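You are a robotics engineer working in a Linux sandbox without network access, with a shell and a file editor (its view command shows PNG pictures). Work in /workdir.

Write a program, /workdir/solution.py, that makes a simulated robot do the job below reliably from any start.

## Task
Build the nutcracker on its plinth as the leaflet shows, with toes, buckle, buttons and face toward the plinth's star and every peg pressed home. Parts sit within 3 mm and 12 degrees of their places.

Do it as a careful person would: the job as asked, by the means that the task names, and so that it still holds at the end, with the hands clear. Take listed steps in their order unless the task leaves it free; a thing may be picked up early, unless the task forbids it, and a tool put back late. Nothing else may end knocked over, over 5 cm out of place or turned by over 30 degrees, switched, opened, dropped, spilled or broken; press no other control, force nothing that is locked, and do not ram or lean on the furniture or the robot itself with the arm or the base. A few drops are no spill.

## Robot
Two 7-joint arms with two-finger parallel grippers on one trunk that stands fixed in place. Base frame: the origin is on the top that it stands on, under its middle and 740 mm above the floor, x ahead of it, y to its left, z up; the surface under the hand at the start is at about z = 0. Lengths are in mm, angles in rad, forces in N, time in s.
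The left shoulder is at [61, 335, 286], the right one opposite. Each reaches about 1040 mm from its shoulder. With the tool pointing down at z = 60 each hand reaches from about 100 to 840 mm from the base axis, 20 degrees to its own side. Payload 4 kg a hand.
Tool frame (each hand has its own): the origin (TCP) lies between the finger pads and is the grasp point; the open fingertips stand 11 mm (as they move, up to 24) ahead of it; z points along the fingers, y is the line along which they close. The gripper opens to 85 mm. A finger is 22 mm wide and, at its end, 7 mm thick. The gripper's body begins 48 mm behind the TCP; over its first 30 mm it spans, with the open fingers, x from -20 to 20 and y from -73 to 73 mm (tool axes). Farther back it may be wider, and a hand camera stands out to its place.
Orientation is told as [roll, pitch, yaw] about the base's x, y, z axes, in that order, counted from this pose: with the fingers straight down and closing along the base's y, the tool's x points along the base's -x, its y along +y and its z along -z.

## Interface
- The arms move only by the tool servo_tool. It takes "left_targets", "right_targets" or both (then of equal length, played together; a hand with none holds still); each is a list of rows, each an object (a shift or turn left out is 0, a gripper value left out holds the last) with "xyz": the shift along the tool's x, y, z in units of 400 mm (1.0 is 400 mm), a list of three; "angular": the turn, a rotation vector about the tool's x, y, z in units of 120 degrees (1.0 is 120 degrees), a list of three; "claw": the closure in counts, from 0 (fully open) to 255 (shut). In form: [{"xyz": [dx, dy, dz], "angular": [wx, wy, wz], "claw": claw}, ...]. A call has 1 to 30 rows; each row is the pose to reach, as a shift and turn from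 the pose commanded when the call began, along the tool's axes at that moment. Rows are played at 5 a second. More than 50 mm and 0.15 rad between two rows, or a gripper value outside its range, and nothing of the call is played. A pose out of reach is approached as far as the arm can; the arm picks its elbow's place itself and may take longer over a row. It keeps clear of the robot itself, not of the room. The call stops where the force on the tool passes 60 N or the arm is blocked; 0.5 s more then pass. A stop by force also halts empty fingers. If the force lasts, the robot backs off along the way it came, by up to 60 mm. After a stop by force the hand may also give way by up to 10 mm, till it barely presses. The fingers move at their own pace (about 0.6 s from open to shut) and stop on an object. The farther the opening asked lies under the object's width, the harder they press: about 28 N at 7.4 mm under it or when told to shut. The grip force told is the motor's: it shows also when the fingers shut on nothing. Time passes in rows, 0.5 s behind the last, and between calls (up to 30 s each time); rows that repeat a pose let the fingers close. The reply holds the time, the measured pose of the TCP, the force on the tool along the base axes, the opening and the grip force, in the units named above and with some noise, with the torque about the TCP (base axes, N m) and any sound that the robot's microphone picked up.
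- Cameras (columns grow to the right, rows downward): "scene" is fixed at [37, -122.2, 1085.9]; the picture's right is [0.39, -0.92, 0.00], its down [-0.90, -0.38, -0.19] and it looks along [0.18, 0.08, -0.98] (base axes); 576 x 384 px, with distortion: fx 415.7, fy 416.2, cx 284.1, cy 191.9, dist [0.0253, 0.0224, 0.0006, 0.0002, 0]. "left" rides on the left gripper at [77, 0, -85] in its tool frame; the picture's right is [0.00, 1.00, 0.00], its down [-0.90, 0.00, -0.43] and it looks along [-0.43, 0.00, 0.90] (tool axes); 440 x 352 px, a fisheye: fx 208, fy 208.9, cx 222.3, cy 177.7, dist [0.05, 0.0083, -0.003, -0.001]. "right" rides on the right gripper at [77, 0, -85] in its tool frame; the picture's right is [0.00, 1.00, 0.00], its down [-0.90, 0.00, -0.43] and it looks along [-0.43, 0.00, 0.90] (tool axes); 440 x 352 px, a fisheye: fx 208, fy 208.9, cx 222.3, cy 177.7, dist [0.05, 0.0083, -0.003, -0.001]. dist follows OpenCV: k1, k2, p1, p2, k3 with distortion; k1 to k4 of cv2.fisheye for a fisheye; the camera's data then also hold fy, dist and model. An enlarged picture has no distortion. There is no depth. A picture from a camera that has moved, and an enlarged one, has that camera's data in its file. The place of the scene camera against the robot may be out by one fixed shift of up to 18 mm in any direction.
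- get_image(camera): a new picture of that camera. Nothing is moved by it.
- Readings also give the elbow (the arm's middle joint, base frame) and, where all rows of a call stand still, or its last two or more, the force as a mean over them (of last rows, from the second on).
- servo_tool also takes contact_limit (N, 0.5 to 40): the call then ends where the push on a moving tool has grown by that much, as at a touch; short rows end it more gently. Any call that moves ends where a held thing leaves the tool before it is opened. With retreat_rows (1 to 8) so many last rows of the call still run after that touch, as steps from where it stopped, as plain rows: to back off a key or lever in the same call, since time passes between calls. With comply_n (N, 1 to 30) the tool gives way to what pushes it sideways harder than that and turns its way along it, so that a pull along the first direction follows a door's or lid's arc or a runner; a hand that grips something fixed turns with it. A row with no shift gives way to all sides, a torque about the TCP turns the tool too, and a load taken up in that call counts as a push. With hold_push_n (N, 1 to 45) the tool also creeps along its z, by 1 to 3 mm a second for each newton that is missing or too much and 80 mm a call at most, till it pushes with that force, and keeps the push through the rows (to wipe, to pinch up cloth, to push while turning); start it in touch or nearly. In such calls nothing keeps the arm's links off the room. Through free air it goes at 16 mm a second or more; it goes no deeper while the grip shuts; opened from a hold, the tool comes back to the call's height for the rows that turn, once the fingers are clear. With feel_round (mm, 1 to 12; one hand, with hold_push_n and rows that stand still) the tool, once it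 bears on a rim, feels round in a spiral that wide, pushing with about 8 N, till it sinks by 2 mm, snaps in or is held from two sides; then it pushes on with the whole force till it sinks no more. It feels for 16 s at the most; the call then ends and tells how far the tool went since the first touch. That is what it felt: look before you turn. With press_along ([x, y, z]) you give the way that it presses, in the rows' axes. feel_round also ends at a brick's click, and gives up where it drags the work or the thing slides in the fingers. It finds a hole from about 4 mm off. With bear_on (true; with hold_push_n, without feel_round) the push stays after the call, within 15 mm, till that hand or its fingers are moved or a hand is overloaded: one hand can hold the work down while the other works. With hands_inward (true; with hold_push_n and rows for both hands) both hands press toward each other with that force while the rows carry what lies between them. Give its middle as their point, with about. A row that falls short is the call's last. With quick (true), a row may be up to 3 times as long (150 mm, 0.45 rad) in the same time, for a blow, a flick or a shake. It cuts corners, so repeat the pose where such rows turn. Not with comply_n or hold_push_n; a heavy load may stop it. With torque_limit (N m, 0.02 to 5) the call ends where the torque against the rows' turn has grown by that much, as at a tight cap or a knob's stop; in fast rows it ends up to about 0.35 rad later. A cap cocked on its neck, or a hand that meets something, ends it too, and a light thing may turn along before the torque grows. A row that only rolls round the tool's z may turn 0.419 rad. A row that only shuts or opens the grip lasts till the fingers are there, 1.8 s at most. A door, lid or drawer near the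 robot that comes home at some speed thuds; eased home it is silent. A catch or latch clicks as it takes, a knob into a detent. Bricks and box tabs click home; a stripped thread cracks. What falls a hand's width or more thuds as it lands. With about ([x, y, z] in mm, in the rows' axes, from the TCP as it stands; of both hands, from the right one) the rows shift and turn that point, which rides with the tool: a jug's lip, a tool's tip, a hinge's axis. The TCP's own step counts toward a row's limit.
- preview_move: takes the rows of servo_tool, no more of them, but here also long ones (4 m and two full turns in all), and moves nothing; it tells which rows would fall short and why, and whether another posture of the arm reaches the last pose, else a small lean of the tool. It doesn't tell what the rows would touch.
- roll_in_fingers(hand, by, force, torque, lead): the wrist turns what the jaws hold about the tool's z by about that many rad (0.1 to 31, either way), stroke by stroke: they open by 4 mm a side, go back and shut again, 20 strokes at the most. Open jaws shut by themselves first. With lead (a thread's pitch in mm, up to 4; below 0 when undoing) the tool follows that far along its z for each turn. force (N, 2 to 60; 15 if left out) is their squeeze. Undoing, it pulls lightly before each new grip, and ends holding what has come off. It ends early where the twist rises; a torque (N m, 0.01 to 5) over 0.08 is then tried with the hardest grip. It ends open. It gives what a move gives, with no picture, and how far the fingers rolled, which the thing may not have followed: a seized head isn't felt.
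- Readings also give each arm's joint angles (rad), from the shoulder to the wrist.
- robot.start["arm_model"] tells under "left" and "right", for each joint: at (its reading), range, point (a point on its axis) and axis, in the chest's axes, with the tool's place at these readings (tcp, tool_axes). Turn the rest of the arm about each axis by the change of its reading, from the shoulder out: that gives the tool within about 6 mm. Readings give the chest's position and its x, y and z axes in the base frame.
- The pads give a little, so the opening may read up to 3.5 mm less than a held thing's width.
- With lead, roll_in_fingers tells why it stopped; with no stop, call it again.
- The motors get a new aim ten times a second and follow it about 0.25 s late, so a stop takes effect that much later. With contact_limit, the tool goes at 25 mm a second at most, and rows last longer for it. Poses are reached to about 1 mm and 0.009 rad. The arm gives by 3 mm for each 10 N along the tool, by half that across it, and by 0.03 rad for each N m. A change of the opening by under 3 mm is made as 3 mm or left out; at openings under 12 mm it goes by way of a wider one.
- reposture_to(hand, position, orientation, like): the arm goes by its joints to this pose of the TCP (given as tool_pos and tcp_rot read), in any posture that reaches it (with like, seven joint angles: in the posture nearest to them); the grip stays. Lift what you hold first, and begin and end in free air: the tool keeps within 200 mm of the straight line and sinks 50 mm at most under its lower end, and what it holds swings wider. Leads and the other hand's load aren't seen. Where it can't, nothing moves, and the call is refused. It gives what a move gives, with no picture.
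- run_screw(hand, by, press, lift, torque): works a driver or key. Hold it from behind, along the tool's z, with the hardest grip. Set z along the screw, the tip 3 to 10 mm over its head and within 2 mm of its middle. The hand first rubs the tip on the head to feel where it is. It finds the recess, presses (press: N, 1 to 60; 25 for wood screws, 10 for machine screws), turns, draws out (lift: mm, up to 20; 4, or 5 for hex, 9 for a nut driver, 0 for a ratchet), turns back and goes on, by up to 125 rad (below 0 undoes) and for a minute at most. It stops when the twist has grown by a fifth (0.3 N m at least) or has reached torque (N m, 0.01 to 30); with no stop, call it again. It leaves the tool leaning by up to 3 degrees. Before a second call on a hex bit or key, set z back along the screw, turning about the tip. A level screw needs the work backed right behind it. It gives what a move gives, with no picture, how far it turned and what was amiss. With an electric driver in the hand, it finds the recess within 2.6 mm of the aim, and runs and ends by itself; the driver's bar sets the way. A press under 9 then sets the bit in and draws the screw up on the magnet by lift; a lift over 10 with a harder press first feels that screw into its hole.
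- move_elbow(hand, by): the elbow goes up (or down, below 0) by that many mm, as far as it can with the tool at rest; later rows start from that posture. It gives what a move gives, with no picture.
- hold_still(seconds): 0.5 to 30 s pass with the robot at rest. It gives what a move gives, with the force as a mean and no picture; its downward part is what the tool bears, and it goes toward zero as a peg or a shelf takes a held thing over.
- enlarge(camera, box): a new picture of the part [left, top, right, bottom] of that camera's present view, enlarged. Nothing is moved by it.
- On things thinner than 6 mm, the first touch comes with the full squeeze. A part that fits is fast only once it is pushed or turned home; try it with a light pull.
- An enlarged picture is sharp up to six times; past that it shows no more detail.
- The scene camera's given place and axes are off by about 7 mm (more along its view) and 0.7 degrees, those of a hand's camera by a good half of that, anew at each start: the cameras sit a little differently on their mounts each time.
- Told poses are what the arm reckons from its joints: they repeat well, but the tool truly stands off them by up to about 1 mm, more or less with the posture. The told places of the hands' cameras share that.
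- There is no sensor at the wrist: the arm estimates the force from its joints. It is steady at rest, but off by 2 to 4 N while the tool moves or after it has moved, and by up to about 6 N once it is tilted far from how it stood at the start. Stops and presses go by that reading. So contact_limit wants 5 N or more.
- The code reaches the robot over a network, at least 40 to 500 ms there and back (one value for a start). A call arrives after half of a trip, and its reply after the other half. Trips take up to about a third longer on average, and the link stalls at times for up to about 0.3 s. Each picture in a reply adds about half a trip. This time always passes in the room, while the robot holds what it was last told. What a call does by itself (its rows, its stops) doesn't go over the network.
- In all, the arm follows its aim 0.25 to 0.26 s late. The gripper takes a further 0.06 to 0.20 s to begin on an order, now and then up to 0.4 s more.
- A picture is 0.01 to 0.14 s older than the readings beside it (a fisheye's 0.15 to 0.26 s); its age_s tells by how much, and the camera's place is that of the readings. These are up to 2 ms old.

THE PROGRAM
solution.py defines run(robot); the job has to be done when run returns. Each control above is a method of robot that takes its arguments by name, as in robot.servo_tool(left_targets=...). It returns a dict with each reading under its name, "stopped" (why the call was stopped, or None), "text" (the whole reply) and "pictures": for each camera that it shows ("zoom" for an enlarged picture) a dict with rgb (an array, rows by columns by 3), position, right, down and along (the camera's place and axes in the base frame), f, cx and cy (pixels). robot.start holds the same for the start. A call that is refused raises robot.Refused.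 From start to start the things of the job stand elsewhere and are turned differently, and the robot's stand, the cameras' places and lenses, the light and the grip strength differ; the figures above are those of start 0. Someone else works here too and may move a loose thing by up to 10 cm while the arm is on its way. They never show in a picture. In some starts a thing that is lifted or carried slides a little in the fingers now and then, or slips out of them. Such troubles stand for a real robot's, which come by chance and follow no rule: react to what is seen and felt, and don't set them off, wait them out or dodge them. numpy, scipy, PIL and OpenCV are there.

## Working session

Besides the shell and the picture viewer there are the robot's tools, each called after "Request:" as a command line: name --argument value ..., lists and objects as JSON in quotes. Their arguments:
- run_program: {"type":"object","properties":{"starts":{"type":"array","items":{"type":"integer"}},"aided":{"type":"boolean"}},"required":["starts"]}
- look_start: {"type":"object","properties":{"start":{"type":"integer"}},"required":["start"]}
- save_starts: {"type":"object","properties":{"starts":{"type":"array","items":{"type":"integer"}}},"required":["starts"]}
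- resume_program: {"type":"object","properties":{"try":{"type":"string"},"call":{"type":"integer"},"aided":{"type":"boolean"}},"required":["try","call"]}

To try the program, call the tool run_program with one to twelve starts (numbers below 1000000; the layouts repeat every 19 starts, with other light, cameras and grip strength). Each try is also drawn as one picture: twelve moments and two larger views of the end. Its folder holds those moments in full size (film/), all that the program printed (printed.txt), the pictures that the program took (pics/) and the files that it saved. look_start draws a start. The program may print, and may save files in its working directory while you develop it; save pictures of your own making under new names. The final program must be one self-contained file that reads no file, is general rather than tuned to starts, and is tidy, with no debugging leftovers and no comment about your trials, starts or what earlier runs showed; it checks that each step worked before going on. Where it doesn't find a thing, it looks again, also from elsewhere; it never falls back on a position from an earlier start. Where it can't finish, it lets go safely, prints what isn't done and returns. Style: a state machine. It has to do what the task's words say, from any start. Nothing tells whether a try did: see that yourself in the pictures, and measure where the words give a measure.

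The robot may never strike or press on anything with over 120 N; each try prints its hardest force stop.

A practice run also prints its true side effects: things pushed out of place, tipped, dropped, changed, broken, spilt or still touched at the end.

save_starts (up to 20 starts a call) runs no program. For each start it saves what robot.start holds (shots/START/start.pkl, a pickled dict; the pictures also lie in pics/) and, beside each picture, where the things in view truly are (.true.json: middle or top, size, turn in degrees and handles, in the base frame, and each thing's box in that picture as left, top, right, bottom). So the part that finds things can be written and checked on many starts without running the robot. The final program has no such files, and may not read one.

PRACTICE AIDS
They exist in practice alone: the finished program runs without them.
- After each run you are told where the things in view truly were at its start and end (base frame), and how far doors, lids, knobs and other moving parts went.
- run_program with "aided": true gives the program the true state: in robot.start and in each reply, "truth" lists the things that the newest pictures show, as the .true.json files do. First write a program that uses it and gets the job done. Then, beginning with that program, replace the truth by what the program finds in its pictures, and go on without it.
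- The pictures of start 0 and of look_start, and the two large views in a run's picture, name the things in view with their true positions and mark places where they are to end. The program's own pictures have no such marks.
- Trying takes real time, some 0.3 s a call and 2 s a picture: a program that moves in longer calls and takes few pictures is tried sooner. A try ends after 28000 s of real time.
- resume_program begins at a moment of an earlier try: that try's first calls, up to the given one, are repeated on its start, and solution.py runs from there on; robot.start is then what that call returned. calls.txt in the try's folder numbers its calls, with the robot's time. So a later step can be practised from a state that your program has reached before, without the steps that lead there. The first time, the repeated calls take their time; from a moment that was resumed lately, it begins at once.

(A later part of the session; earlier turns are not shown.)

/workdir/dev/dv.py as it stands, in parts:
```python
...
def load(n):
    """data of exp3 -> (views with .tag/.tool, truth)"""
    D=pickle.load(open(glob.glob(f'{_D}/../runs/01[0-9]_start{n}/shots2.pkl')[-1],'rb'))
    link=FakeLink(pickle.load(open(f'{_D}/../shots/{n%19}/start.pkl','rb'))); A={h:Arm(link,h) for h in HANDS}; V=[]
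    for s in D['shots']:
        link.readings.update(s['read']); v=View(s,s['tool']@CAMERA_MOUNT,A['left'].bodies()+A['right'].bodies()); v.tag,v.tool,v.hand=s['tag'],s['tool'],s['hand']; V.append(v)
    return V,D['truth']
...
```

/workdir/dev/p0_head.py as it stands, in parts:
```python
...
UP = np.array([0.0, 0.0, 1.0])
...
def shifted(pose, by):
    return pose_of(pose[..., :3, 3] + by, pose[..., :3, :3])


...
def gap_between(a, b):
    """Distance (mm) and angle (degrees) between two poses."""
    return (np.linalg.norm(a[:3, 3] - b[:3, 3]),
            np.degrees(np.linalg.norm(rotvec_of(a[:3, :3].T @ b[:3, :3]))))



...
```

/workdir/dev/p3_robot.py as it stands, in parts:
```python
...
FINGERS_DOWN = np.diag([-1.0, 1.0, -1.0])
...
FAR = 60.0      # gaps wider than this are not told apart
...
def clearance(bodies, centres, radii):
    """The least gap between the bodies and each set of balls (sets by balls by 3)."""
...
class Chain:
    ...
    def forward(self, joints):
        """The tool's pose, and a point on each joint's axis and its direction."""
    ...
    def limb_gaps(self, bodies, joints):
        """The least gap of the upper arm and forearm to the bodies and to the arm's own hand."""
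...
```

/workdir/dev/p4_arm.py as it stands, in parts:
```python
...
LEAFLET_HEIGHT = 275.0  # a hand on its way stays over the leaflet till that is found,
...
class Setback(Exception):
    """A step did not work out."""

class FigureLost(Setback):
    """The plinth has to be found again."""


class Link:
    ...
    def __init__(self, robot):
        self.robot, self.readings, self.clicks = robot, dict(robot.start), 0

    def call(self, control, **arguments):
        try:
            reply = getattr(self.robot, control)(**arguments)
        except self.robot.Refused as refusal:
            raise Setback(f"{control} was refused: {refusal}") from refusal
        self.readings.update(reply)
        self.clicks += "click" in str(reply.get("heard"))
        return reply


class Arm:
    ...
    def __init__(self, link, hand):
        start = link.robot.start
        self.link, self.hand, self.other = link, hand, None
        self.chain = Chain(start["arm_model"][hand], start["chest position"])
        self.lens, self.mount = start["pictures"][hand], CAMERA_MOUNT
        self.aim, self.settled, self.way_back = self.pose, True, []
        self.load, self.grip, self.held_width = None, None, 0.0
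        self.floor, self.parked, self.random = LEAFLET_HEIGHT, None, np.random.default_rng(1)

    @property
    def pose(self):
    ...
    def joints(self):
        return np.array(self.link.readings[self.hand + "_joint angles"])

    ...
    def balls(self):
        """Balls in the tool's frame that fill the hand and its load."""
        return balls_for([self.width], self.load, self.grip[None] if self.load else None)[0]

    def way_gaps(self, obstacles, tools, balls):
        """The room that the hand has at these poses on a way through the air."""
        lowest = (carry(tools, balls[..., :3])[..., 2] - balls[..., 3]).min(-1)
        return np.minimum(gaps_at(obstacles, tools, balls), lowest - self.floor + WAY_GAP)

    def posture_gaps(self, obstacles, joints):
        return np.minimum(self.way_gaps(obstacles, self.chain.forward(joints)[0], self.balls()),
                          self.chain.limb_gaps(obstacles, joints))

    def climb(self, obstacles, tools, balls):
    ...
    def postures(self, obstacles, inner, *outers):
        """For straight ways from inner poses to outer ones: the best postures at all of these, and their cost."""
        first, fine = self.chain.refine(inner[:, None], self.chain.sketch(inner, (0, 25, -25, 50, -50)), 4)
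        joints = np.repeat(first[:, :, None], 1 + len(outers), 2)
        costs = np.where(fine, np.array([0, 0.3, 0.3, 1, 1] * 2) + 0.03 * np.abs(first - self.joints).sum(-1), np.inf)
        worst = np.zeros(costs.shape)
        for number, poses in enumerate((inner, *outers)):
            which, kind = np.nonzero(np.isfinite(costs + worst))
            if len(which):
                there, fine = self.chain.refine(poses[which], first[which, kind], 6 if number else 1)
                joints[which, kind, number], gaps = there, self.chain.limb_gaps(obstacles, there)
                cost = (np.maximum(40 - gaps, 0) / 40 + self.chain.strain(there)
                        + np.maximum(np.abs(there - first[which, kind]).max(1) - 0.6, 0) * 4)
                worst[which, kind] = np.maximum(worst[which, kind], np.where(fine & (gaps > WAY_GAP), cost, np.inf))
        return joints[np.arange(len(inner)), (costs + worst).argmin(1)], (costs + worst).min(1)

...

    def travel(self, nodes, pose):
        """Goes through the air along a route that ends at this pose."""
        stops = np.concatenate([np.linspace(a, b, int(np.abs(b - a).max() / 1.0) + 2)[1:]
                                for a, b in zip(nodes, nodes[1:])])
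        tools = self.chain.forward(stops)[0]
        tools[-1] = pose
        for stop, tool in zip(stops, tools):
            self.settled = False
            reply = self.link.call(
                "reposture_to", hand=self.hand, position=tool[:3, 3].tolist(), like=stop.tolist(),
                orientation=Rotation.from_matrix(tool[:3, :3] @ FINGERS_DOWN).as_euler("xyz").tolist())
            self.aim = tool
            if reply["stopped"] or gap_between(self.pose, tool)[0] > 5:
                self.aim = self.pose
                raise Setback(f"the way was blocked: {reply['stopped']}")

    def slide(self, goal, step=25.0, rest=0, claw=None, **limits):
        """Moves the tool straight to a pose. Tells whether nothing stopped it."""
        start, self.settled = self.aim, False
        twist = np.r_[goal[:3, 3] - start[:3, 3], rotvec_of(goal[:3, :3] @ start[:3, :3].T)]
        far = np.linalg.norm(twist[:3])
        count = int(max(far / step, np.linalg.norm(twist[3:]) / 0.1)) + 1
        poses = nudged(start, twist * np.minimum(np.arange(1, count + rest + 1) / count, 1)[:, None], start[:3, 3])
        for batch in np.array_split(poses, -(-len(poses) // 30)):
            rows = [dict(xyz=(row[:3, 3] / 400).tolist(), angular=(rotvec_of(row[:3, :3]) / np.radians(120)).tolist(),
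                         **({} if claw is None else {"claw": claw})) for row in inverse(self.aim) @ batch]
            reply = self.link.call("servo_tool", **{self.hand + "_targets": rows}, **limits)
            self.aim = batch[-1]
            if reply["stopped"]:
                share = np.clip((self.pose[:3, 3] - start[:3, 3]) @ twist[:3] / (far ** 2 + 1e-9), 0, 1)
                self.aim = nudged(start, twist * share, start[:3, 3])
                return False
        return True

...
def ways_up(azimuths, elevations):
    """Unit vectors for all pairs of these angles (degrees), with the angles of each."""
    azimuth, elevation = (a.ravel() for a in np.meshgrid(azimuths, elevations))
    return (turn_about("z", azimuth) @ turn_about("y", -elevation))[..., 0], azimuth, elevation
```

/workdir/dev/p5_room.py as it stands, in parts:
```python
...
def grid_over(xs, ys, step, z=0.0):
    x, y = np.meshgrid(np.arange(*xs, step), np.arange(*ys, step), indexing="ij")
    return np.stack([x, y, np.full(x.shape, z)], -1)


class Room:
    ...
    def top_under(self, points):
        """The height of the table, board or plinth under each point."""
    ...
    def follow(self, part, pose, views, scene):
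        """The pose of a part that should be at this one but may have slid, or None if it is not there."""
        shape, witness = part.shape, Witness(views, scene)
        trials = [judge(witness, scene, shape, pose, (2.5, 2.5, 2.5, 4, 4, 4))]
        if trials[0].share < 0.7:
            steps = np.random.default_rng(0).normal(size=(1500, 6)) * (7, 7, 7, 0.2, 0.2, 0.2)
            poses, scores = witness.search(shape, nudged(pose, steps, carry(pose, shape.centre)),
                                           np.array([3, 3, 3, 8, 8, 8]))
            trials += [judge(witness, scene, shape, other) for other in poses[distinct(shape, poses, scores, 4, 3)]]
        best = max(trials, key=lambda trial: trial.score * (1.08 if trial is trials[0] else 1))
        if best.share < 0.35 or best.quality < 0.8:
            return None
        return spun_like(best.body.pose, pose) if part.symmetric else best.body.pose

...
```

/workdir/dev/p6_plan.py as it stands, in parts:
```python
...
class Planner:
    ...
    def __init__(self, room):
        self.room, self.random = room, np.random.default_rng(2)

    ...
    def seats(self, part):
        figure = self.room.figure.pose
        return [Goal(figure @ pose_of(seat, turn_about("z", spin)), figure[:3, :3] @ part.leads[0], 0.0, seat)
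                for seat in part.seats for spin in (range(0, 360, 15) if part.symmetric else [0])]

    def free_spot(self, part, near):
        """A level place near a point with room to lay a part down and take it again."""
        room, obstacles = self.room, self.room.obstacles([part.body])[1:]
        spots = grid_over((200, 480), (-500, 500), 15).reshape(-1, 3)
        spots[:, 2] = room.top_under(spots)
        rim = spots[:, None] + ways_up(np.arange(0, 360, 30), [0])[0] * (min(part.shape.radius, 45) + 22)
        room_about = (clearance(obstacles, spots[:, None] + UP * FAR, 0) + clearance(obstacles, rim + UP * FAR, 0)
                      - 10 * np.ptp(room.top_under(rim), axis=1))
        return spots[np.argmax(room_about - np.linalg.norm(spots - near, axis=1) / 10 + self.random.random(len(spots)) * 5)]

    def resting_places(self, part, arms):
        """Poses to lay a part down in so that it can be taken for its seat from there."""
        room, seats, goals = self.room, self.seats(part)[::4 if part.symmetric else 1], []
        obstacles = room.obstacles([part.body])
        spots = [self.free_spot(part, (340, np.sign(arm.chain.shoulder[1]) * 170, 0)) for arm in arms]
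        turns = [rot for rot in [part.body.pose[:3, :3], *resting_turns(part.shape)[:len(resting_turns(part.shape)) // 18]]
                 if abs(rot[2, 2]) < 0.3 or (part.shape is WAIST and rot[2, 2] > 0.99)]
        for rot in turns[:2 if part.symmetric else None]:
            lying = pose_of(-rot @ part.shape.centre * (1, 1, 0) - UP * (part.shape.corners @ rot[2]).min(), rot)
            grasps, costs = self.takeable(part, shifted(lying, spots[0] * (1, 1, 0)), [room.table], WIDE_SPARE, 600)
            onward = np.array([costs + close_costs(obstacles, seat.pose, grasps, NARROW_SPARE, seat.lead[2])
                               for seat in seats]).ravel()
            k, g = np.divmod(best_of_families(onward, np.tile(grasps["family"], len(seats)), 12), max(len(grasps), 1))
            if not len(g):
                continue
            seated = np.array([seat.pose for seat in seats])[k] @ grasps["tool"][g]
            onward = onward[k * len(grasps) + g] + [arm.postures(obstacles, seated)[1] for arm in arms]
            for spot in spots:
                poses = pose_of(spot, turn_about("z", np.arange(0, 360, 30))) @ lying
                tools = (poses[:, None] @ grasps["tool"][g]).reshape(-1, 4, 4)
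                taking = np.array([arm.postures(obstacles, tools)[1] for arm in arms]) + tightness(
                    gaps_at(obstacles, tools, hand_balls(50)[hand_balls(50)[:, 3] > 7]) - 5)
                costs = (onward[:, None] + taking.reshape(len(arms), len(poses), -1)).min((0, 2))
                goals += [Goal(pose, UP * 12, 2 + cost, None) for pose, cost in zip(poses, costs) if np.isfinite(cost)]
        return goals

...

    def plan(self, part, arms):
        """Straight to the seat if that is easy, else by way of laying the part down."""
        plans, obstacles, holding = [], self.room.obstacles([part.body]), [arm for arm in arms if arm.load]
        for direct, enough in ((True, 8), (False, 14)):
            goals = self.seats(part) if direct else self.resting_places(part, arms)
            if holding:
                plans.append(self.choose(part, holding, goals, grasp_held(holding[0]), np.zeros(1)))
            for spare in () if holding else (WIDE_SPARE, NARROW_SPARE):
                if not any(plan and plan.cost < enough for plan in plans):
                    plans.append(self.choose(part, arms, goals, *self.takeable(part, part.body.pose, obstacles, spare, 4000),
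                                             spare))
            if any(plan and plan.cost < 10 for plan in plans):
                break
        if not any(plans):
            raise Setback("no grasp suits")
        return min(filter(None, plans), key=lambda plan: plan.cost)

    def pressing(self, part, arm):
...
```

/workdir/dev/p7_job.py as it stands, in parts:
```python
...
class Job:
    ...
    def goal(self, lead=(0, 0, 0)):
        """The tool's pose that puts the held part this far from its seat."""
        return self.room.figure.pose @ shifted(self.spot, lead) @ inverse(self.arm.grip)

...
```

```bash
cd /workdir/runs; cut -c1-170 012_start4/log.txt | sed -n 191,300p
```

```text
   follow o052 first 0.82/0.8 moved None
CARRY coat #488 t=923 real=977
   plan l c=1.3 g=0.0 w=63+None as=0 at=[ 0.   2.7 28.2] lean -1/30 (0, 12, 112)
ALIGN coat #493 t=936 real=996
   gauge o053 off [ 0.6  0.1 36.4] 0.8 fig [-0.6  0.4 -0.4] first 0.81/1.2 moved [1.2 0.7]
   gauge o054 off [-0.1  0.3 21.8] 0.5 fig [ 0.3 -0.1 -0.2] first 0.81/1.4 moved [0.3 0.2]
INSERT coat #501 t=941 real=1010
    #503 l lim=7 claw=None w=62.1 F=[ 0.1 -2.1 -0.2] off=[-0.4  0.1  6. ] stopped in row 7 (left hand): the force on the tool changed by as much 
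    #504 l lim=18 claw=None w=62.1 F=[-0.4 -1.4  0.2] off=[-0.9 -0.4 -0. ] stopped in row 8 (left hand): the force on the tool changed by as much snap
   gauge o055 off [-0.4 -0.4  0.2] 0.1 fig [ 0.  -0.2 -0.2] first 0.81/1.7 moved [0.5 0.5]
    #510 l lim=None claw=42 w=71.3 F=[ 0.  -2.  -0.6] off=  
VERIFY coat #512 t=956 real=1035
   gauge o056 off [-0.3 -0.2  0. ] 0.4 fig [-0.1  0.1  0.2] first 0.86/2.2 moved [0.2 0.2]
PRESS coat #515 t=956 real=1037
    #516 l lim=None claw=255 w=0.0 F=[ 0.5 -1.6 -1.1] off=  
    #520 l lim=20 claw=None w=0.0 F=[ 0.8 -2.5  1.6] off= stopped in row 11 (left hand): the force on the tool changed by as muc 
    #521 l lim=14 claw=None w=0.0 F=[-0.1 -1.9  1.4] off= stopped in row 5 (left hand): the force on the tool changed by as much 
    #522 l lim=14 claw=None w=0.0 F=[ 0.6 -1.3  1.4] off= stopped in row 5 (left hand): the force on the tool changed by as much 
VERIFY coat #524 t=974 real=1059
   gauge o057 off [-0.2 -0.  -0.1] 0.5 fig [-0.1 -0.1  0.5] first 0.87/2.7 moved [0.7 0.5]
CHOOSE coat #527 t=975 real=1061
LOCATE straight arm #527 t=975 real=1061
   pin o058 7496.0 [ 435.2 -208.4   49.5] tilt 1 first 0.84/2.4 best[0] 0.84/2.4
PICK straight arm #535 t=990 real=1076
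   plan r c=4.0 g=2.9 w=18+13.0 as=0 at=[21.5  0.  12.4] lean 14/15 (23, 12, 160)
    #536 r lim=None claw=160 w=32.4 F=[ 1.7 -1.2 -0.3] off=  
   follow o059 first 0.84/2.6 moved [1.5 0.4]
    #542 r lim=None claw=255 w=18.1 F=[0.5 0.9 0.6] off=  
INSPECT straight arm #544 t=1006 real=1096
   follow o060 first 0.75/1.6 moved [0.5 1.1]
CARRY straight arm #546 t=1007 real=1098
   plan r c=0.8 g=0.0 w=19+None as=0 at=[20.9  0.4 11.8] lean -1/15 (23, 12, 160)
ALIGN straight arm #551 t=1020 real=1115
   gauge o061 off [ 3.4 -0.3 82.9] 0.4 fig [-0.3 -0.1  0. ] first 0.73/1.4 moved [0.6 0.2]
   gauge o062 off [ 3.9 -0.3 23. ] 0.8 fig [ 0.1 -0.1  0.4] first 0.81/1.3 moved [0.7 0.6]
INSERT straight arm #559 t=1028 real=1127
    #561 r lim=7 claw=None w=17.6 F=[ 0.6 -0.2  1.4] off=[ 0.2 -0.1 -0.4]  
    #562 r lim=18 claw=None w=17.6 F=[-0.2  0.5 11.2] off=[ 2.  -0.2 -1.2]  
   gauge o063 off [ 0.2 -0.1 -0.1] 0.8 fig [ 0.1 -0.4  0.5] first 0.83/1.5 moved [0.9 1.4]
    #568 r lim=None claw=167 w=29.2 F=[ 0.3 -0.2 -1.3] off=  
VERIFY straight arm #570 t=1040 real=1148
   gauge o064 off [ 0.3 -0.1  0.2] 2.3 fig [-0.1 -0.1 -0.4] first 0.81/1.7 moved [2.3 1. ]
PRESS straight arm #573 t=1041 real=1150
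    #574 r lim=None claw=255 w=0.0 F=[ 0.8  1.3 -1.1] off=  
    #577 r lim=20 claw=None w=0.0 F=[ 0.1 -0.9  1.1] off= stopped in row 12 (right hand): the force on the tool changed by as mu 
    #578 r lim=14 claw=None w=0.0 F=[ 0.4 -0.5  1.2] off= stopped in row 7 (right hand): the force on the tool changed by as muc 
    #579 r lim=14 claw=None w=0.0 F=[1.2 0.4 0. ] off= stopped in row 7 (right hand): the force on the tool changed by as muc 
VERIFY straight arm #581 t=1056 real=1175
   gauge o065 off [0.3 0.  0.2] 2.4 fig [ 0.5  0.4 -0.3] first 0.84/1.7 moved [0.4 2.4]
CHOOSE straight arm #584 t=1057 real=1177
LOCATE bent arm #584 t=1057 real=1177
   pin o066 10565.0 [ 421.9 -140.7   53.6] tilt 2 first 0.76/2.3 best[2] 0.77/2.3
PICK bent arm #593 t=1075 real=1196
   plan r c=3.4 g=2.8 w=18+13.0 as=0 at=[-24.    0.   10.8] lean 2/0 (-23, 12, 160)
    #594 r lim=None claw=160 w=32.1 F=[ 1.5 -1.1  1.5] off=  
   follow o067 first 0.80/2.3 moved [0.5 0.1]
    #604 r lim=None claw=255 w=17.6 F=[ 0.9  0.1 -1.4] off=  
INSPECT bent arm #606 t=1105 real=1233
   follow o068 first 0.75/1.8 moved [0.6 0.2]
CARRY bent arm #608 t=1106 real=1235
   plan r c=0.2 g=0.0 w=19+None as=0 at=[-24.4   0.2  10.5] lean -1/0 (-23, 12, 160)
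ALIGN bent arm #613 t=1120 real=1257
   gauge o069 off [-4.6  0.1 68.3] 0.2 fig [ 0.1 -0.3 -0.1] first 0.78/1.1 moved [0.3 0.2]
   gauge o070 off [-3.5  0.  23.2] 0.3 fig [ 0.2  0.4 -0. ] first 0.80/1.4 moved [0.5 0.2]
INSERT bent arm #621 t=1126 real=1270
    #623 r lim=7 claw=None w=17.6 F=[0.4 0.1 3.7] off=[ 0.2  0.1 -0.3]  
    #624 r lim=18 claw=None w=17.6 F=[-1.6 -1.7 14.7] off=[ 0.4 -0.6 -0.4]  
   gauge o071 off [-1.7  0.  -0.3] 2.0 fig [ 0.1 -0.2  0. ] first 0.74/0.9 moved [1.  1.5]
    #630 r lim=None claw=169 w=28.4 F=[ 1.   1.8 -0.7] off=  
VERIFY bent arm #632 t=1139 real=1300
   gauge o072 off [-1.3 -0.1  0.2] 3.6 fig [0.1 0.3 0.2] first 0.79/1.9 moved [0.9 2.2]
PRESS bent arm #635 t=1140 real=1302
    #636 r lim=None claw=255 w=0.0 F=[ 0.5  1.6 -2.3] off=  
    #639 r lim=20 claw=None w=0.0 F=[-0.6  2.1 -0.5] off= stopped in row 11 (right hand): the force on the tool changed by as mu 
    #640 r lim=14 claw=None w=0.0 F=[ 0.   2.4 -0.3] off= stopped in row 5 (right hand): the force on the tool changed by as muc 
    #641 r lim=14 claw=None w=0.0 F=[ 0.3  1.9 -1.2] off= stopped in row 5 (right hand): the force on the tool changed by as muc 
VERIFY bent arm #643 t=1154 real=1335
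   gauge o073 off [-1.9 -0.1 -0. ] 3.9 fig [-0.2 -0.3 -0. ] first 0.81/1.6 moved [1.4 3.8]
CHOOSE bent arm #646 t=1155 real=1338
LOCATE head #646 t=1155 real=1338
   pin o074 5979.0 [345.1 537.4  18.2] tilt 90 first 0.60/2.4 best[0] 0.60/2.4
PICK head #655 t=1172 real=1359
   plan l c=7.9 g=1.5 w=35+13.0 as=0 at=[ 12.3 -10.1  30. ] lean 0/12 [232.2 122.1  17.8]
    #656 l lim=None claw=114 w=47.5 F=[-0.2 -2.5 -0.7] off=  
   follow o075 first 0.56/2.6 best[1] 0.57/2.6 moved [0.9 0.3]
    #663 l lim=None claw=255 w=33.5 F=[ 0.6 -2.1  0.4] off=  
INSPECT head #665 t=1199 real=1394
   follow o076 first 0.59/2.1 best[2] 0.60/2.1 moved [0.5 0.8]
CARRY head #667 t=1200 real=1396
   plan l c=5.4 g=0.0 w=35+None as=0 at=[ 11.8 -10.2  29.7] lean -1/12 [342.8 266.8  32.8]
LAY_DOWN head #669 t=1207 real=1410
    #671 l lim=6 claw=None w=33.5 F=[-0.8 -2.   6.1] off=[ 219.8  114.  -127.4]  
    #673 l lim=None claw=126 w=42.9 F=[-0.6 -2.   3.1] off=  
LOCATE head #675 t=1217 real=1423
   pin o077 7291.0 [348.4 280.5  33.2] tilt 90 first 0.64/2.3 best[0] 0.64/2.3
PICK head #682 t=1226 real=1433
   plan l c=3.1 g=1.5 w=35+13.0 as=0 at=[ 8.6 -8.6 39.1] lean 60/30 (0, 12, 160)
    #683 l lim=None claw=115 w=46.7 F=[-1.8 -3.9 -0.6] off=  
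   follow o078 first 0.61/1.9 best[2] 0.62/1.9 moved [0.7 0.5]
    #694 l lim=None claw=255 w=33.5 F=[-1.3 -1.5  0.4] off=  
INSPECT head #696 t=1257 real=1465
   follow o079 first 0.58/1.8 best[0] 0.58/1.8 moved [1.4 0.4]
CARRY head #698 t=1258 real=1467
   plan l c=0.6 g=0.0 w=35+None as=0 at=[ 8.5 -9.3 40.3] lean -1/30 (0, 12, 160)
   REFUSED reposture_to was refused: it found no way there; nothing moved
RECOVER head #702 t=1267 real=1480 reposture_to was refused: it found no way there; nothing moved
CHOOSE head #702 t=1267 real=1480
INSPECT head #702 t=1267 real=1480
   follow o080 first 0.52/0.1 best[1] 0.53/0.1 moved None
CARRY head #704 t=1268 real=1482
```

View /workdir/runs/012_start0/o009_gauge_first_leg.jpg

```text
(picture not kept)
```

View /workdir/runs/012_start4/o073_gauge_bent_arm.jpg

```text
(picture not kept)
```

View /workdir/runs/012_start4/film.png

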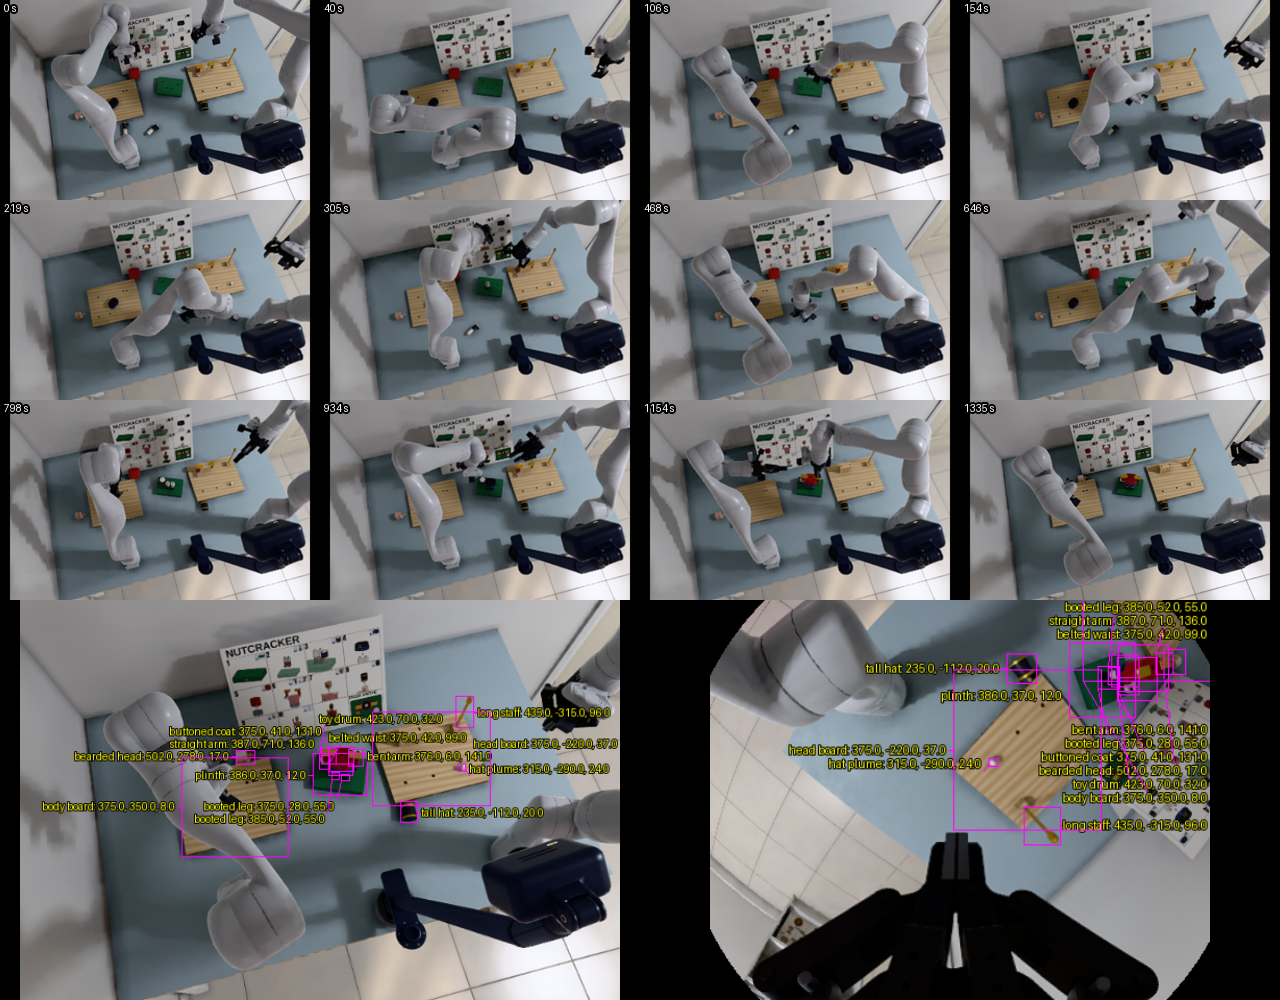

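```bash
cd /workdir/runs; sed -n 696,712p 012_start4/calls.txt | cut -c1-330; ls 012_start4 | grep -v '^[do][0-9]'; sed -n 301,330p 012_start4/log.txt | cut -c1-170; tail -22 012_start4/log.txt | cut -c1-170
```

```text
696 1257.0 s servo_tool
697 1258.0 s hold_still
698 1258.1 s enlarge
699 1261.6 s reposture_to
700 1263.7 s reposture_to
701 1267.1 s reposture_to
702 1268.3 s hold_still
703 1268.5 s enlarge
704 1269.7 s reposture_to
705 1272.0 s reposture_to
706 1273.2 s hold_still
707 1273.2 s enlarge
708 1274.4 s reposture_to
709 1275.8 s hold_still
710 1275.8 s enlarge
711 1277.0 s reposture_to
712 1278.3 s hold_still
calls.txt
film
film.png
log.txt
pics
printed.txt
solution.py
   plan l c=0.6 g=0.0 w=35+None as=0 at=[ 8.5 -9.3 40.3] lean -1/30 (0, 12, 160)
   REFUSED reposture_to was refused: it found no way there; nothing moved
RECOVER head #707 t=1272 real=1487 reposture_to was refused: it found no way there; nothing moved
CHOOSE head #707 t=1272 real=1487
INSPECT head #707 t=1272 real=1487
   follow o081 first 0.52/0.2 best[0] 0.52/0.2 moved None
CARRY head #709 t=1273 real=1489
   plan l c=0.5 g=0.0 w=35+None as=0 at=[ 8.5 -9.3 40.3] lean -1/30 (0, 12, 160)
   REFUSED reposture_to was refused: it found no way there; nothing moved
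RECOVER head #711 t=1274 real=1491 reposture_to was refused: it found no way there; nothing moved
CHOOSE head #711 t=1274 real=1491
INSPECT head #711 t=1274 real=1491
   follow o082 first 0.53/0.1 best[3] 0.53/0.1 moved None
CARRY head #713 t=1276 real=1493
   plan l c=0.5 g=0.0 w=35+None as=0 at=[ 8.5 -9.3 40.3] lean -1/30 (0, 12, 160)
   REFUSED reposture_to was refused: it found no way there; nothing moved
RECOVER head #715 t=1277 real=1495 reposture_to was refused: it found no way there; nothing moved
CHOOSE head #715 t=1277 real=1495
INSPECT head #715 t=1277 real=1495
   follow o083 first 0.52/0.2 best[2] 0.53/0.2 moved None
CARRY head #717 t=1278 real=1497
   plan l c=0.5 g=0.0 w=35+None as=0 at=[ 8.5 -9.3 40.3] lean -1/30 (0, 12, 160)
   REFUSED reposture_to was refused: it found no way there; nothing moved
RECOVER head #719 t=1280 real=1499 reposture_to was refused: it found no way there; nothing moved
CHOOSE head #719 t=1280 real=1499
INSPECT head #719 t=1280 real=1499
   follow o084 first 0.51/-0.0 best[2] 0.52/-0.0 moved None
CARRY head #721 t=1281 real=1501
   plan l c=0.5 g=0.0 w=35+None as=0 at=[ 8.5 -9.3 40.3] lean -1/30 (0, 12, 160)
   REFUSED reposture_to was refused: it found no way there; nothing moved
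CARRY head #733 t=1288 real=1514
   plan l c=0.5 g=0.0 w=35+None as=0 at=[ 8.5 -9.3 40.3] lean -1/30 (0, 12, 160)
   REFUSED reposture_to was refused: it found no way there; nothing moved
RECOVER head #735 t=1290 real=1516 reposture_to was refused: it found no way there; nothing moved
CHOOSE head #735 t=1290 real=1516
INSPECT head #735 t=1290 real=1516
   follow o088 first 0.52/0.2 best[1] 0.54/0.2 moved None
CARRY head #737 t=1291 real=1517
   plan l c=0.5 g=0.0 w=35+None as=0 at=[ 8.5 -9.3 40.3] lean -1/30 (0, 12, 160)
   REFUSED reposture_to was refused: it found no way there; nothing moved
RECOVER head #739 t=1292 real=1520 reposture_to was refused: it found no way there; nothing moved
CHOOSE head #739 t=1292 real=1520
INSPECT head #739 t=1292 real=1520
   follow o089 first 0.51/0.1 best[1] 0.53/0.1 moved None
CARRY head #741 t=1294 real=1522
   plan l c=0.5 g=0.0 w=35+None as=0 at=[ 8.5 -9.3 40.3] lean -1/30 (0, 12, 160)
   REFUSED reposture_to was refused: it found no way there; nothing moved
FINISH head #743 t=1295 real=1524
    #747 l lim=7 claw=None w=33.5 F=[-2.1 -2.9 -1.1] off=[250.   58.2 -90.3] stopped in row 18 (left hand): the force on the tool changed by as muc 
    #749 l lim=None claw=126 w=42.4 F=[-0.1 -3.4 -0.9] off=  
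    #750 l lim=None claw=None w=42.9 F=[-1.  -1.8 -1.8] off= stopped in row 4 (left hand): the arm was blocked (upper arm on someth 
END t 1335.0 real 1566 calls 758
```

```bash
cd /workdir/runs/012_start4; ls film; ls pics | tail -8; tail -14 calls.txt; cat pics/$(ls pics | grep json | tail -1) | cut -c1-600; ls pics | wc -l; du -sh pics; df -h /workdir | tail -1
```

```text
00_0s.png
01_40s.png
02_106s.png
03_154s.png
04_219s.png
05_305s.png
06_468s.png
07_646s.png
08_798s.png
09_934s.png
10_1154s.png
11_1335s.png
788_zoom.json
788_zoom.png
792_zoom.json
792_zoom.png
796_zoom.json
796_zoom.png
800_zoom.json
800_zoom.png
734 1301.1 s reposture_to
735 1303.8 s reposture_to
736 1308.0 s servo_tool
737 1309.0 s servo_tool
738 1310.6 s servo_tool
739 1312.7 s servo_tool
740 1314.8 s servo_tool
741 1316.1 s reposture_to
742 1319.1 s reposture_to
743 1322.0 s reposture_to
744 1325.5 s reposture_to
745 1329.0 s reposture_to
746 1332.1 s reposture_to
747 1335.0 s reposture_to
{"position": [555.6, 27.7, 678.7], "right": [-0.2556, -0.0727, -0.964], "down": [0.3364, 0.9282, -0.1593], "along": [0.9063, -0.365, -0.2127], "f": 625.5, "cx": 238.2, "cy": 136.9, "age_s": 0.256}
312
39M	pics
/dev/vda        252G  2.0G   80G   3% /
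```

View /workdir/runs/012_start4/pics/800_zoom.png

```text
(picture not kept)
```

View /workdir/runs/012_start4/film/11_1335s.png

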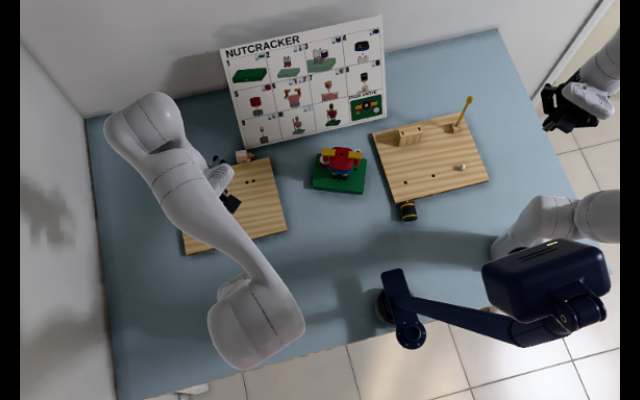

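```bash
cd /workdir/dev
python3 - <<'E'
import re
def sub(f,a,b,n=1):
    s=open(f).read(); assert s.count(a)>=1,(f,a); open(f,'w').write(s.replace(a,b) if n==0 else s.replace(a,b,n))
# sounds
sub('p4_arm.py','self.robot, self.readings, self.clicks = robot, dict(robot.start), 0','self.robot, self.readings, self.snaps = robot, dict(robot.start), 0')
sub('p4_arm.py','''        self.clicks += "click" in str(reply.get("heard"))''','''        self.snaps += any(sound in str(reply.get("heard")) for sound in ("snap", "click"))''')
sub('p4_arm.py','''class FigureLost(Setback):''','''class Refusal(Setback):
    """The robot would not do a call."""


class FigureLost(Setback):''')
sub('p4_arm.py','raise Setback(f"{control} was refused: {refusal}") from refusal','raise Refusal(f"{control} was refused: {refusal}") from refusal')
sub('p4_arm.py','''        self.floor, self.parked, self.random = LEAFLET_HEIGHT, None, np.random.default_rng(1)
''','''        self.floor, self.parked, self.random = LEAFLET_HEIGHT, None, np.random.default_rng(1)
        self.refused = np.full((1, 7), np.inf)
''')
sub('p4_arm.py','''    def posture_gaps(self, obstacles, joints):
        return np.minimum(self.way_gaps(obstacles, self.chain.forward(joints)[0], self.balls()),
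                          self.chain.limb_gaps(obstacles, joints))
''','''    def limb_gaps(self, obstacles, joints):
        """The room that the limbs have in these postures; there is none in those that were refused."""
        unlike = np.abs(joints[:, None] - self.refused)[..., :6].max(2).min(1)
        return np.minimum(self.chain.limb_gaps(obstacles, joints), unlike * 100)

    def posture_gaps(self, obstacles, joints):
        return np.minimum(self.way_gaps(obstacles, self.chain.forward(joints)[0], self.balls()),
                          self.limb_gaps(obstacles, joints))
''')
sub('p4_arm.py','joints[which, kind, number], gaps = there, self.chain.limb_gaps(obstacles, there)','joints[which, kind, number], gaps = there, self.limb_gaps(obstacles, there)')
s=open('p4_arm.py').read()
a=s.index('    def travel(self, nodes, pose):'); b=s.index('    def slide(self')
s=s[:a]+'''    def hop(self, start, goal, pose=None):
        """Goes by the joints from one posture to another, by halves if that is far, sags or is refused."""
        tools = self.chain.forward(np.linspace(start, goal, 7))[0]
        pose, heights, span = tools[-1] if pose is None else pose, tools[:, 2, 3], np.abs(goal - start).max()
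        if span < 1.0 and heights.min() > min(heights[0], heights[-1]) - 25:
            try:
                reply = self.link.call(
                    "reposture_to", hand=self.hand, position=pose[:3, 3].tolist(), like=goal.tolist(),
                    orientation=Rotation.from_matrix(pose[:3, :3] @ FINGERS_DOWN).as_euler("xyz").tolist())
            except Refusal:
                if span < 0.4:
                    self.refused = np.vstack([self.refused, goal])
                    raise
            else:
                self.aim, self.settled = pose, False
                if reply["stopped"] or gap_between(self.pose, pose)[0] > 5:
                    self.aim = self.pose
                    raise Setback(f"the way was blocked: {reply['stopped']}")
                return
        self.hop(start, (start + goal) / 2)
        self.hop((start + goal) / 2, goal, pose)

    def travel(self, nodes, pose):
        """Goes through the air along a route that ends at this pose."""
        stops = np.concatenate([nodes[:1]] + [np.linspace(a, b, int(np.abs(b - a).max()) + 2)[1:]
                                              for a, b in zip(nodes, nodes[1:])])
        for number in range(1, len(stops)):
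            self.hop(stops[number - 1], stops[number], pose if number == len(stops) - 1 else None)
            if self.emptied():
                raise Setback("it slipped out of the fingers")

    def emptied(self):
        """Whether the fingers have shut on the place of their load."""
        return bool(self.load) and self.width < self.held_width - 5

'''+s[b:]
open('p4_arm.py','w').write(s)

sub('p5_room.py','''        if best.share < 0.35 or best.quality < 0.8:
            return None''','''        if best.share < (0.35 if best.quality > 0.8 else 0.5):
            return None''')

# planner: several spots
s=open('p6_plan.py').read()
a=s.index('    def free_spot('); b=s.index('    def resting_places(')
s=s[:a]+'''    def free_spots(self, part, count):
        """Level places apart from each other, with room to lay a part down and take it again."""
        room, obstacles = self.room, self.room.obstacles([part.body])[1:]
        spots = grid_over((170, 520), (-540, 540), 15).reshape(-1, 3)
        spots[:, 2] = room.top_under(spots)
        rim = spots[:, None] + ways_up(np.arange(0, 360, 30), [0])[0] * (min(part.shape.radius, 45) + 18)
        things = [body for body in obstacles if body not in room.boards]
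        merits = (clearance(obstacles, rim + UP * (FAR + 10), 0) + np.minimum(clearance(things, spots[:, None], 0), FAR)
                  + np.minimum(clearance(things, rim, 0), 25) * 3 - 10 * np.ptp(room.top_under(rim), axis=1)
                  - np.linalg.norm(np.abs(spots) - (350, 170, 0), axis=1) / 10 + self.random.random(len(spots)) * 8)
        chosen = []
        while len(chosen) < count and merits.max() > 60:
            chosen.append(spots[merits.argmax()])
            merits[np.linalg.norm(spots - chosen[-1], axis=1) < 90] = 0
        return chosen

'''+s[b:]
s=s.replace('''        spots = [self.free_spot(part, (340, np.sign(arm.chain.shoulder[1]) * 170, 0)) for arm in arms]
''','''        spots = self.free_spots(part, 5)
''')
s=s.replace('''shifted(lying, spots[0] * (1, 1, 0)), [room.table]''','''shifted(lying, (300, 0, 0)), [room.table]''')
s=s.replace('''    def plan(self, part, arms):
        """Straight to the seat if that is easy, else by way of laying the part down."""
        plans, obstacles, holding = [], self.room.obstacles([part.body]), [arm for arm in arms if arm.load]
        for direct, enough in ((True, 8), (False, 14)):
            goals = self.seats(part) if direct else self.resting_places(part, arms)
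''','''    def plan(self, part, arms):
        """Straight to the seat if that is easy, else by way of laying the part down."""
        plans, obstacles, holding = [], self.room.obstacles([part.body]), [arm for arm in arms if arm.load]
        for direct, enough in ((True, 8), (False, 14)):
            if not direct and not (holding and self.rests):
                self.rests = self.resting_places(part, arms)
            goals = self.seats(part) if direct else self.rests
''')
s=s.replace('''        if not any(plans):
            raise Setback("no grasp suits")
''','''        if not any(plans):
            self.rests = []
            raise Setback("no grasp suits")
''')
s=s.replace('''        plans, obstacles, holding = [], self.room.obstacles([part.body]), [arm for arm in arms if arm.load]
''','''        plans, obstacles, holding = [], self.room.obstacles([part.body]), [arm for arm in arms if arm.load]
        self.rests = self.rests if holding else []
''')
s=s.replace("if not direct and not (holding and self.rests):","if not direct and not self.rests:")
s=s.replace("self.room, self.random = room, np.random.default_rng(2)","self.room, self.random, self.rests = room, np.random.default_rng(2), []")
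open('p6_plan.py','w').write(s)
E
cat t_plan.py; python3 -c "
import pickle;s=pickle.load(open('/workdir/shots/0/start.pkl','rb'));print(s['arm_model']['left']['range']);print(s.keys())"
```

```text
exec(open('dv.py').read())
_,mounts=pickle.load(open('lab0.pkl','rb'))
for n in map(int,sys.argv[1:]):
    V,T=load(n); S=[v for v in V if v.tag=='survey']; A=arms_of(n); room=Room(A); t=time.time()
    room.usual_cast=colour_cast(np.concatenate([v.bare_tones([slab('table',(80,420),(-480,480),(-30,0))]) for v in S]),np.zeros(3))
    for v in V: v.pose=v.tool@mounts[n,v.hand]
    for v in S: v.develop(room.scene(),room.usual_cast)
    room.measure_table(S); room.find_figure(S); room.find_furniture(S)
    L=true_body([t for t in T if 'leaflet' in t['name']][0]); print(n,'leaflet',(room.leaflet.pose-L.pose)[:3,3],gap_between(room.leaflet.pose,L.pose)[1])
    used=[]
    for p in room.parts:
        ts=[t for t in T if TRUE[t['name']] is p.shape and t not in used][0]; used.append(ts); X=np.array(ts['centre'])
        vs=[v.develop(room.scene(),room.usual_cast) for v in V if v.tag==ts['name'] and np.linalg.norm(v.project(X)-220)<40]
        t=time.time(); p.note=(room.pin_down(p,vs,X+[5,5,0],50),time.time()-t)
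    for a in A:
        a.floor=LOOSE_HEIGHT; s=np.sign(a.chain.shoulder[1]); w,az,el=ways_up([180,150,210],[80,70]); a.parked=a.vantage(room.obstacles(),[],np.array([330,s*400,0]),w,520,0*el)
    P=Planner(room); pickle.dump([(b.pose) for b in room.scene()],open(f'/tmp/room{n}.pkl','wb'))
    if os.environ.get('DBG'): exec(open(os.environ['DBG']).read()); continue
    for p in room.parts:
        t=time.time()
        try: pl=P.plan(p,A)
        except Setback as e: print(p.name,e); room.fix(p,p.seats[0]); continue
        g=pl.grasp; print(f"{p.name:12s} {p.body.centre.round()} t{degrees_between(p.body.pose[:3,2],UP):.0f} {pl.arm.hand[0]} c={pl.cost:.1f} g={g['cost']:.1f} w={g['width']:.0f}+{pl.spare:.0f} at={g['tool'][:3,3].round()} lean {degrees_between(pl.pick.inner[:3,2],-UP):.0f}/{degrees_between(pl.place.inner[:3,2],-UP):.0f} {pl.pick.cost:.1f}/{pl.place.cost:.1f} {'seat' if pl.goal.seat else pl.goal.pose[:3,3].round()} {time.time()-t:.1f}s")
        room.fix(p,pl.goal.seat or p.seats[0])
[[-3.05433, 3.05433], [-2.19911, 2.19911], [-3.05433, 3.05433], [0.03491, 2.53073], [-3.05433, 3.05433], [-2.04204, 2.04204], [-3.05433, 3.05433]]
dict_keys(['stopped', 'text', 't', 'left_tool_pos', 'left_tcp_rot', 'left_force', 'left_wrist_torque', 'left_grip_width', 'left_gripper_force', 'left_joint angles', 'left_elbow', 'right_tool_pos', 'right_tcp_rot', 'right_force', 'right_wrist_torque', 'right_grip_width', 'right_gripper_force', 'right_joint angles', 'right_elbow', 'chest position', 'chest axes', 'pictures', 'arm_model'])
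```

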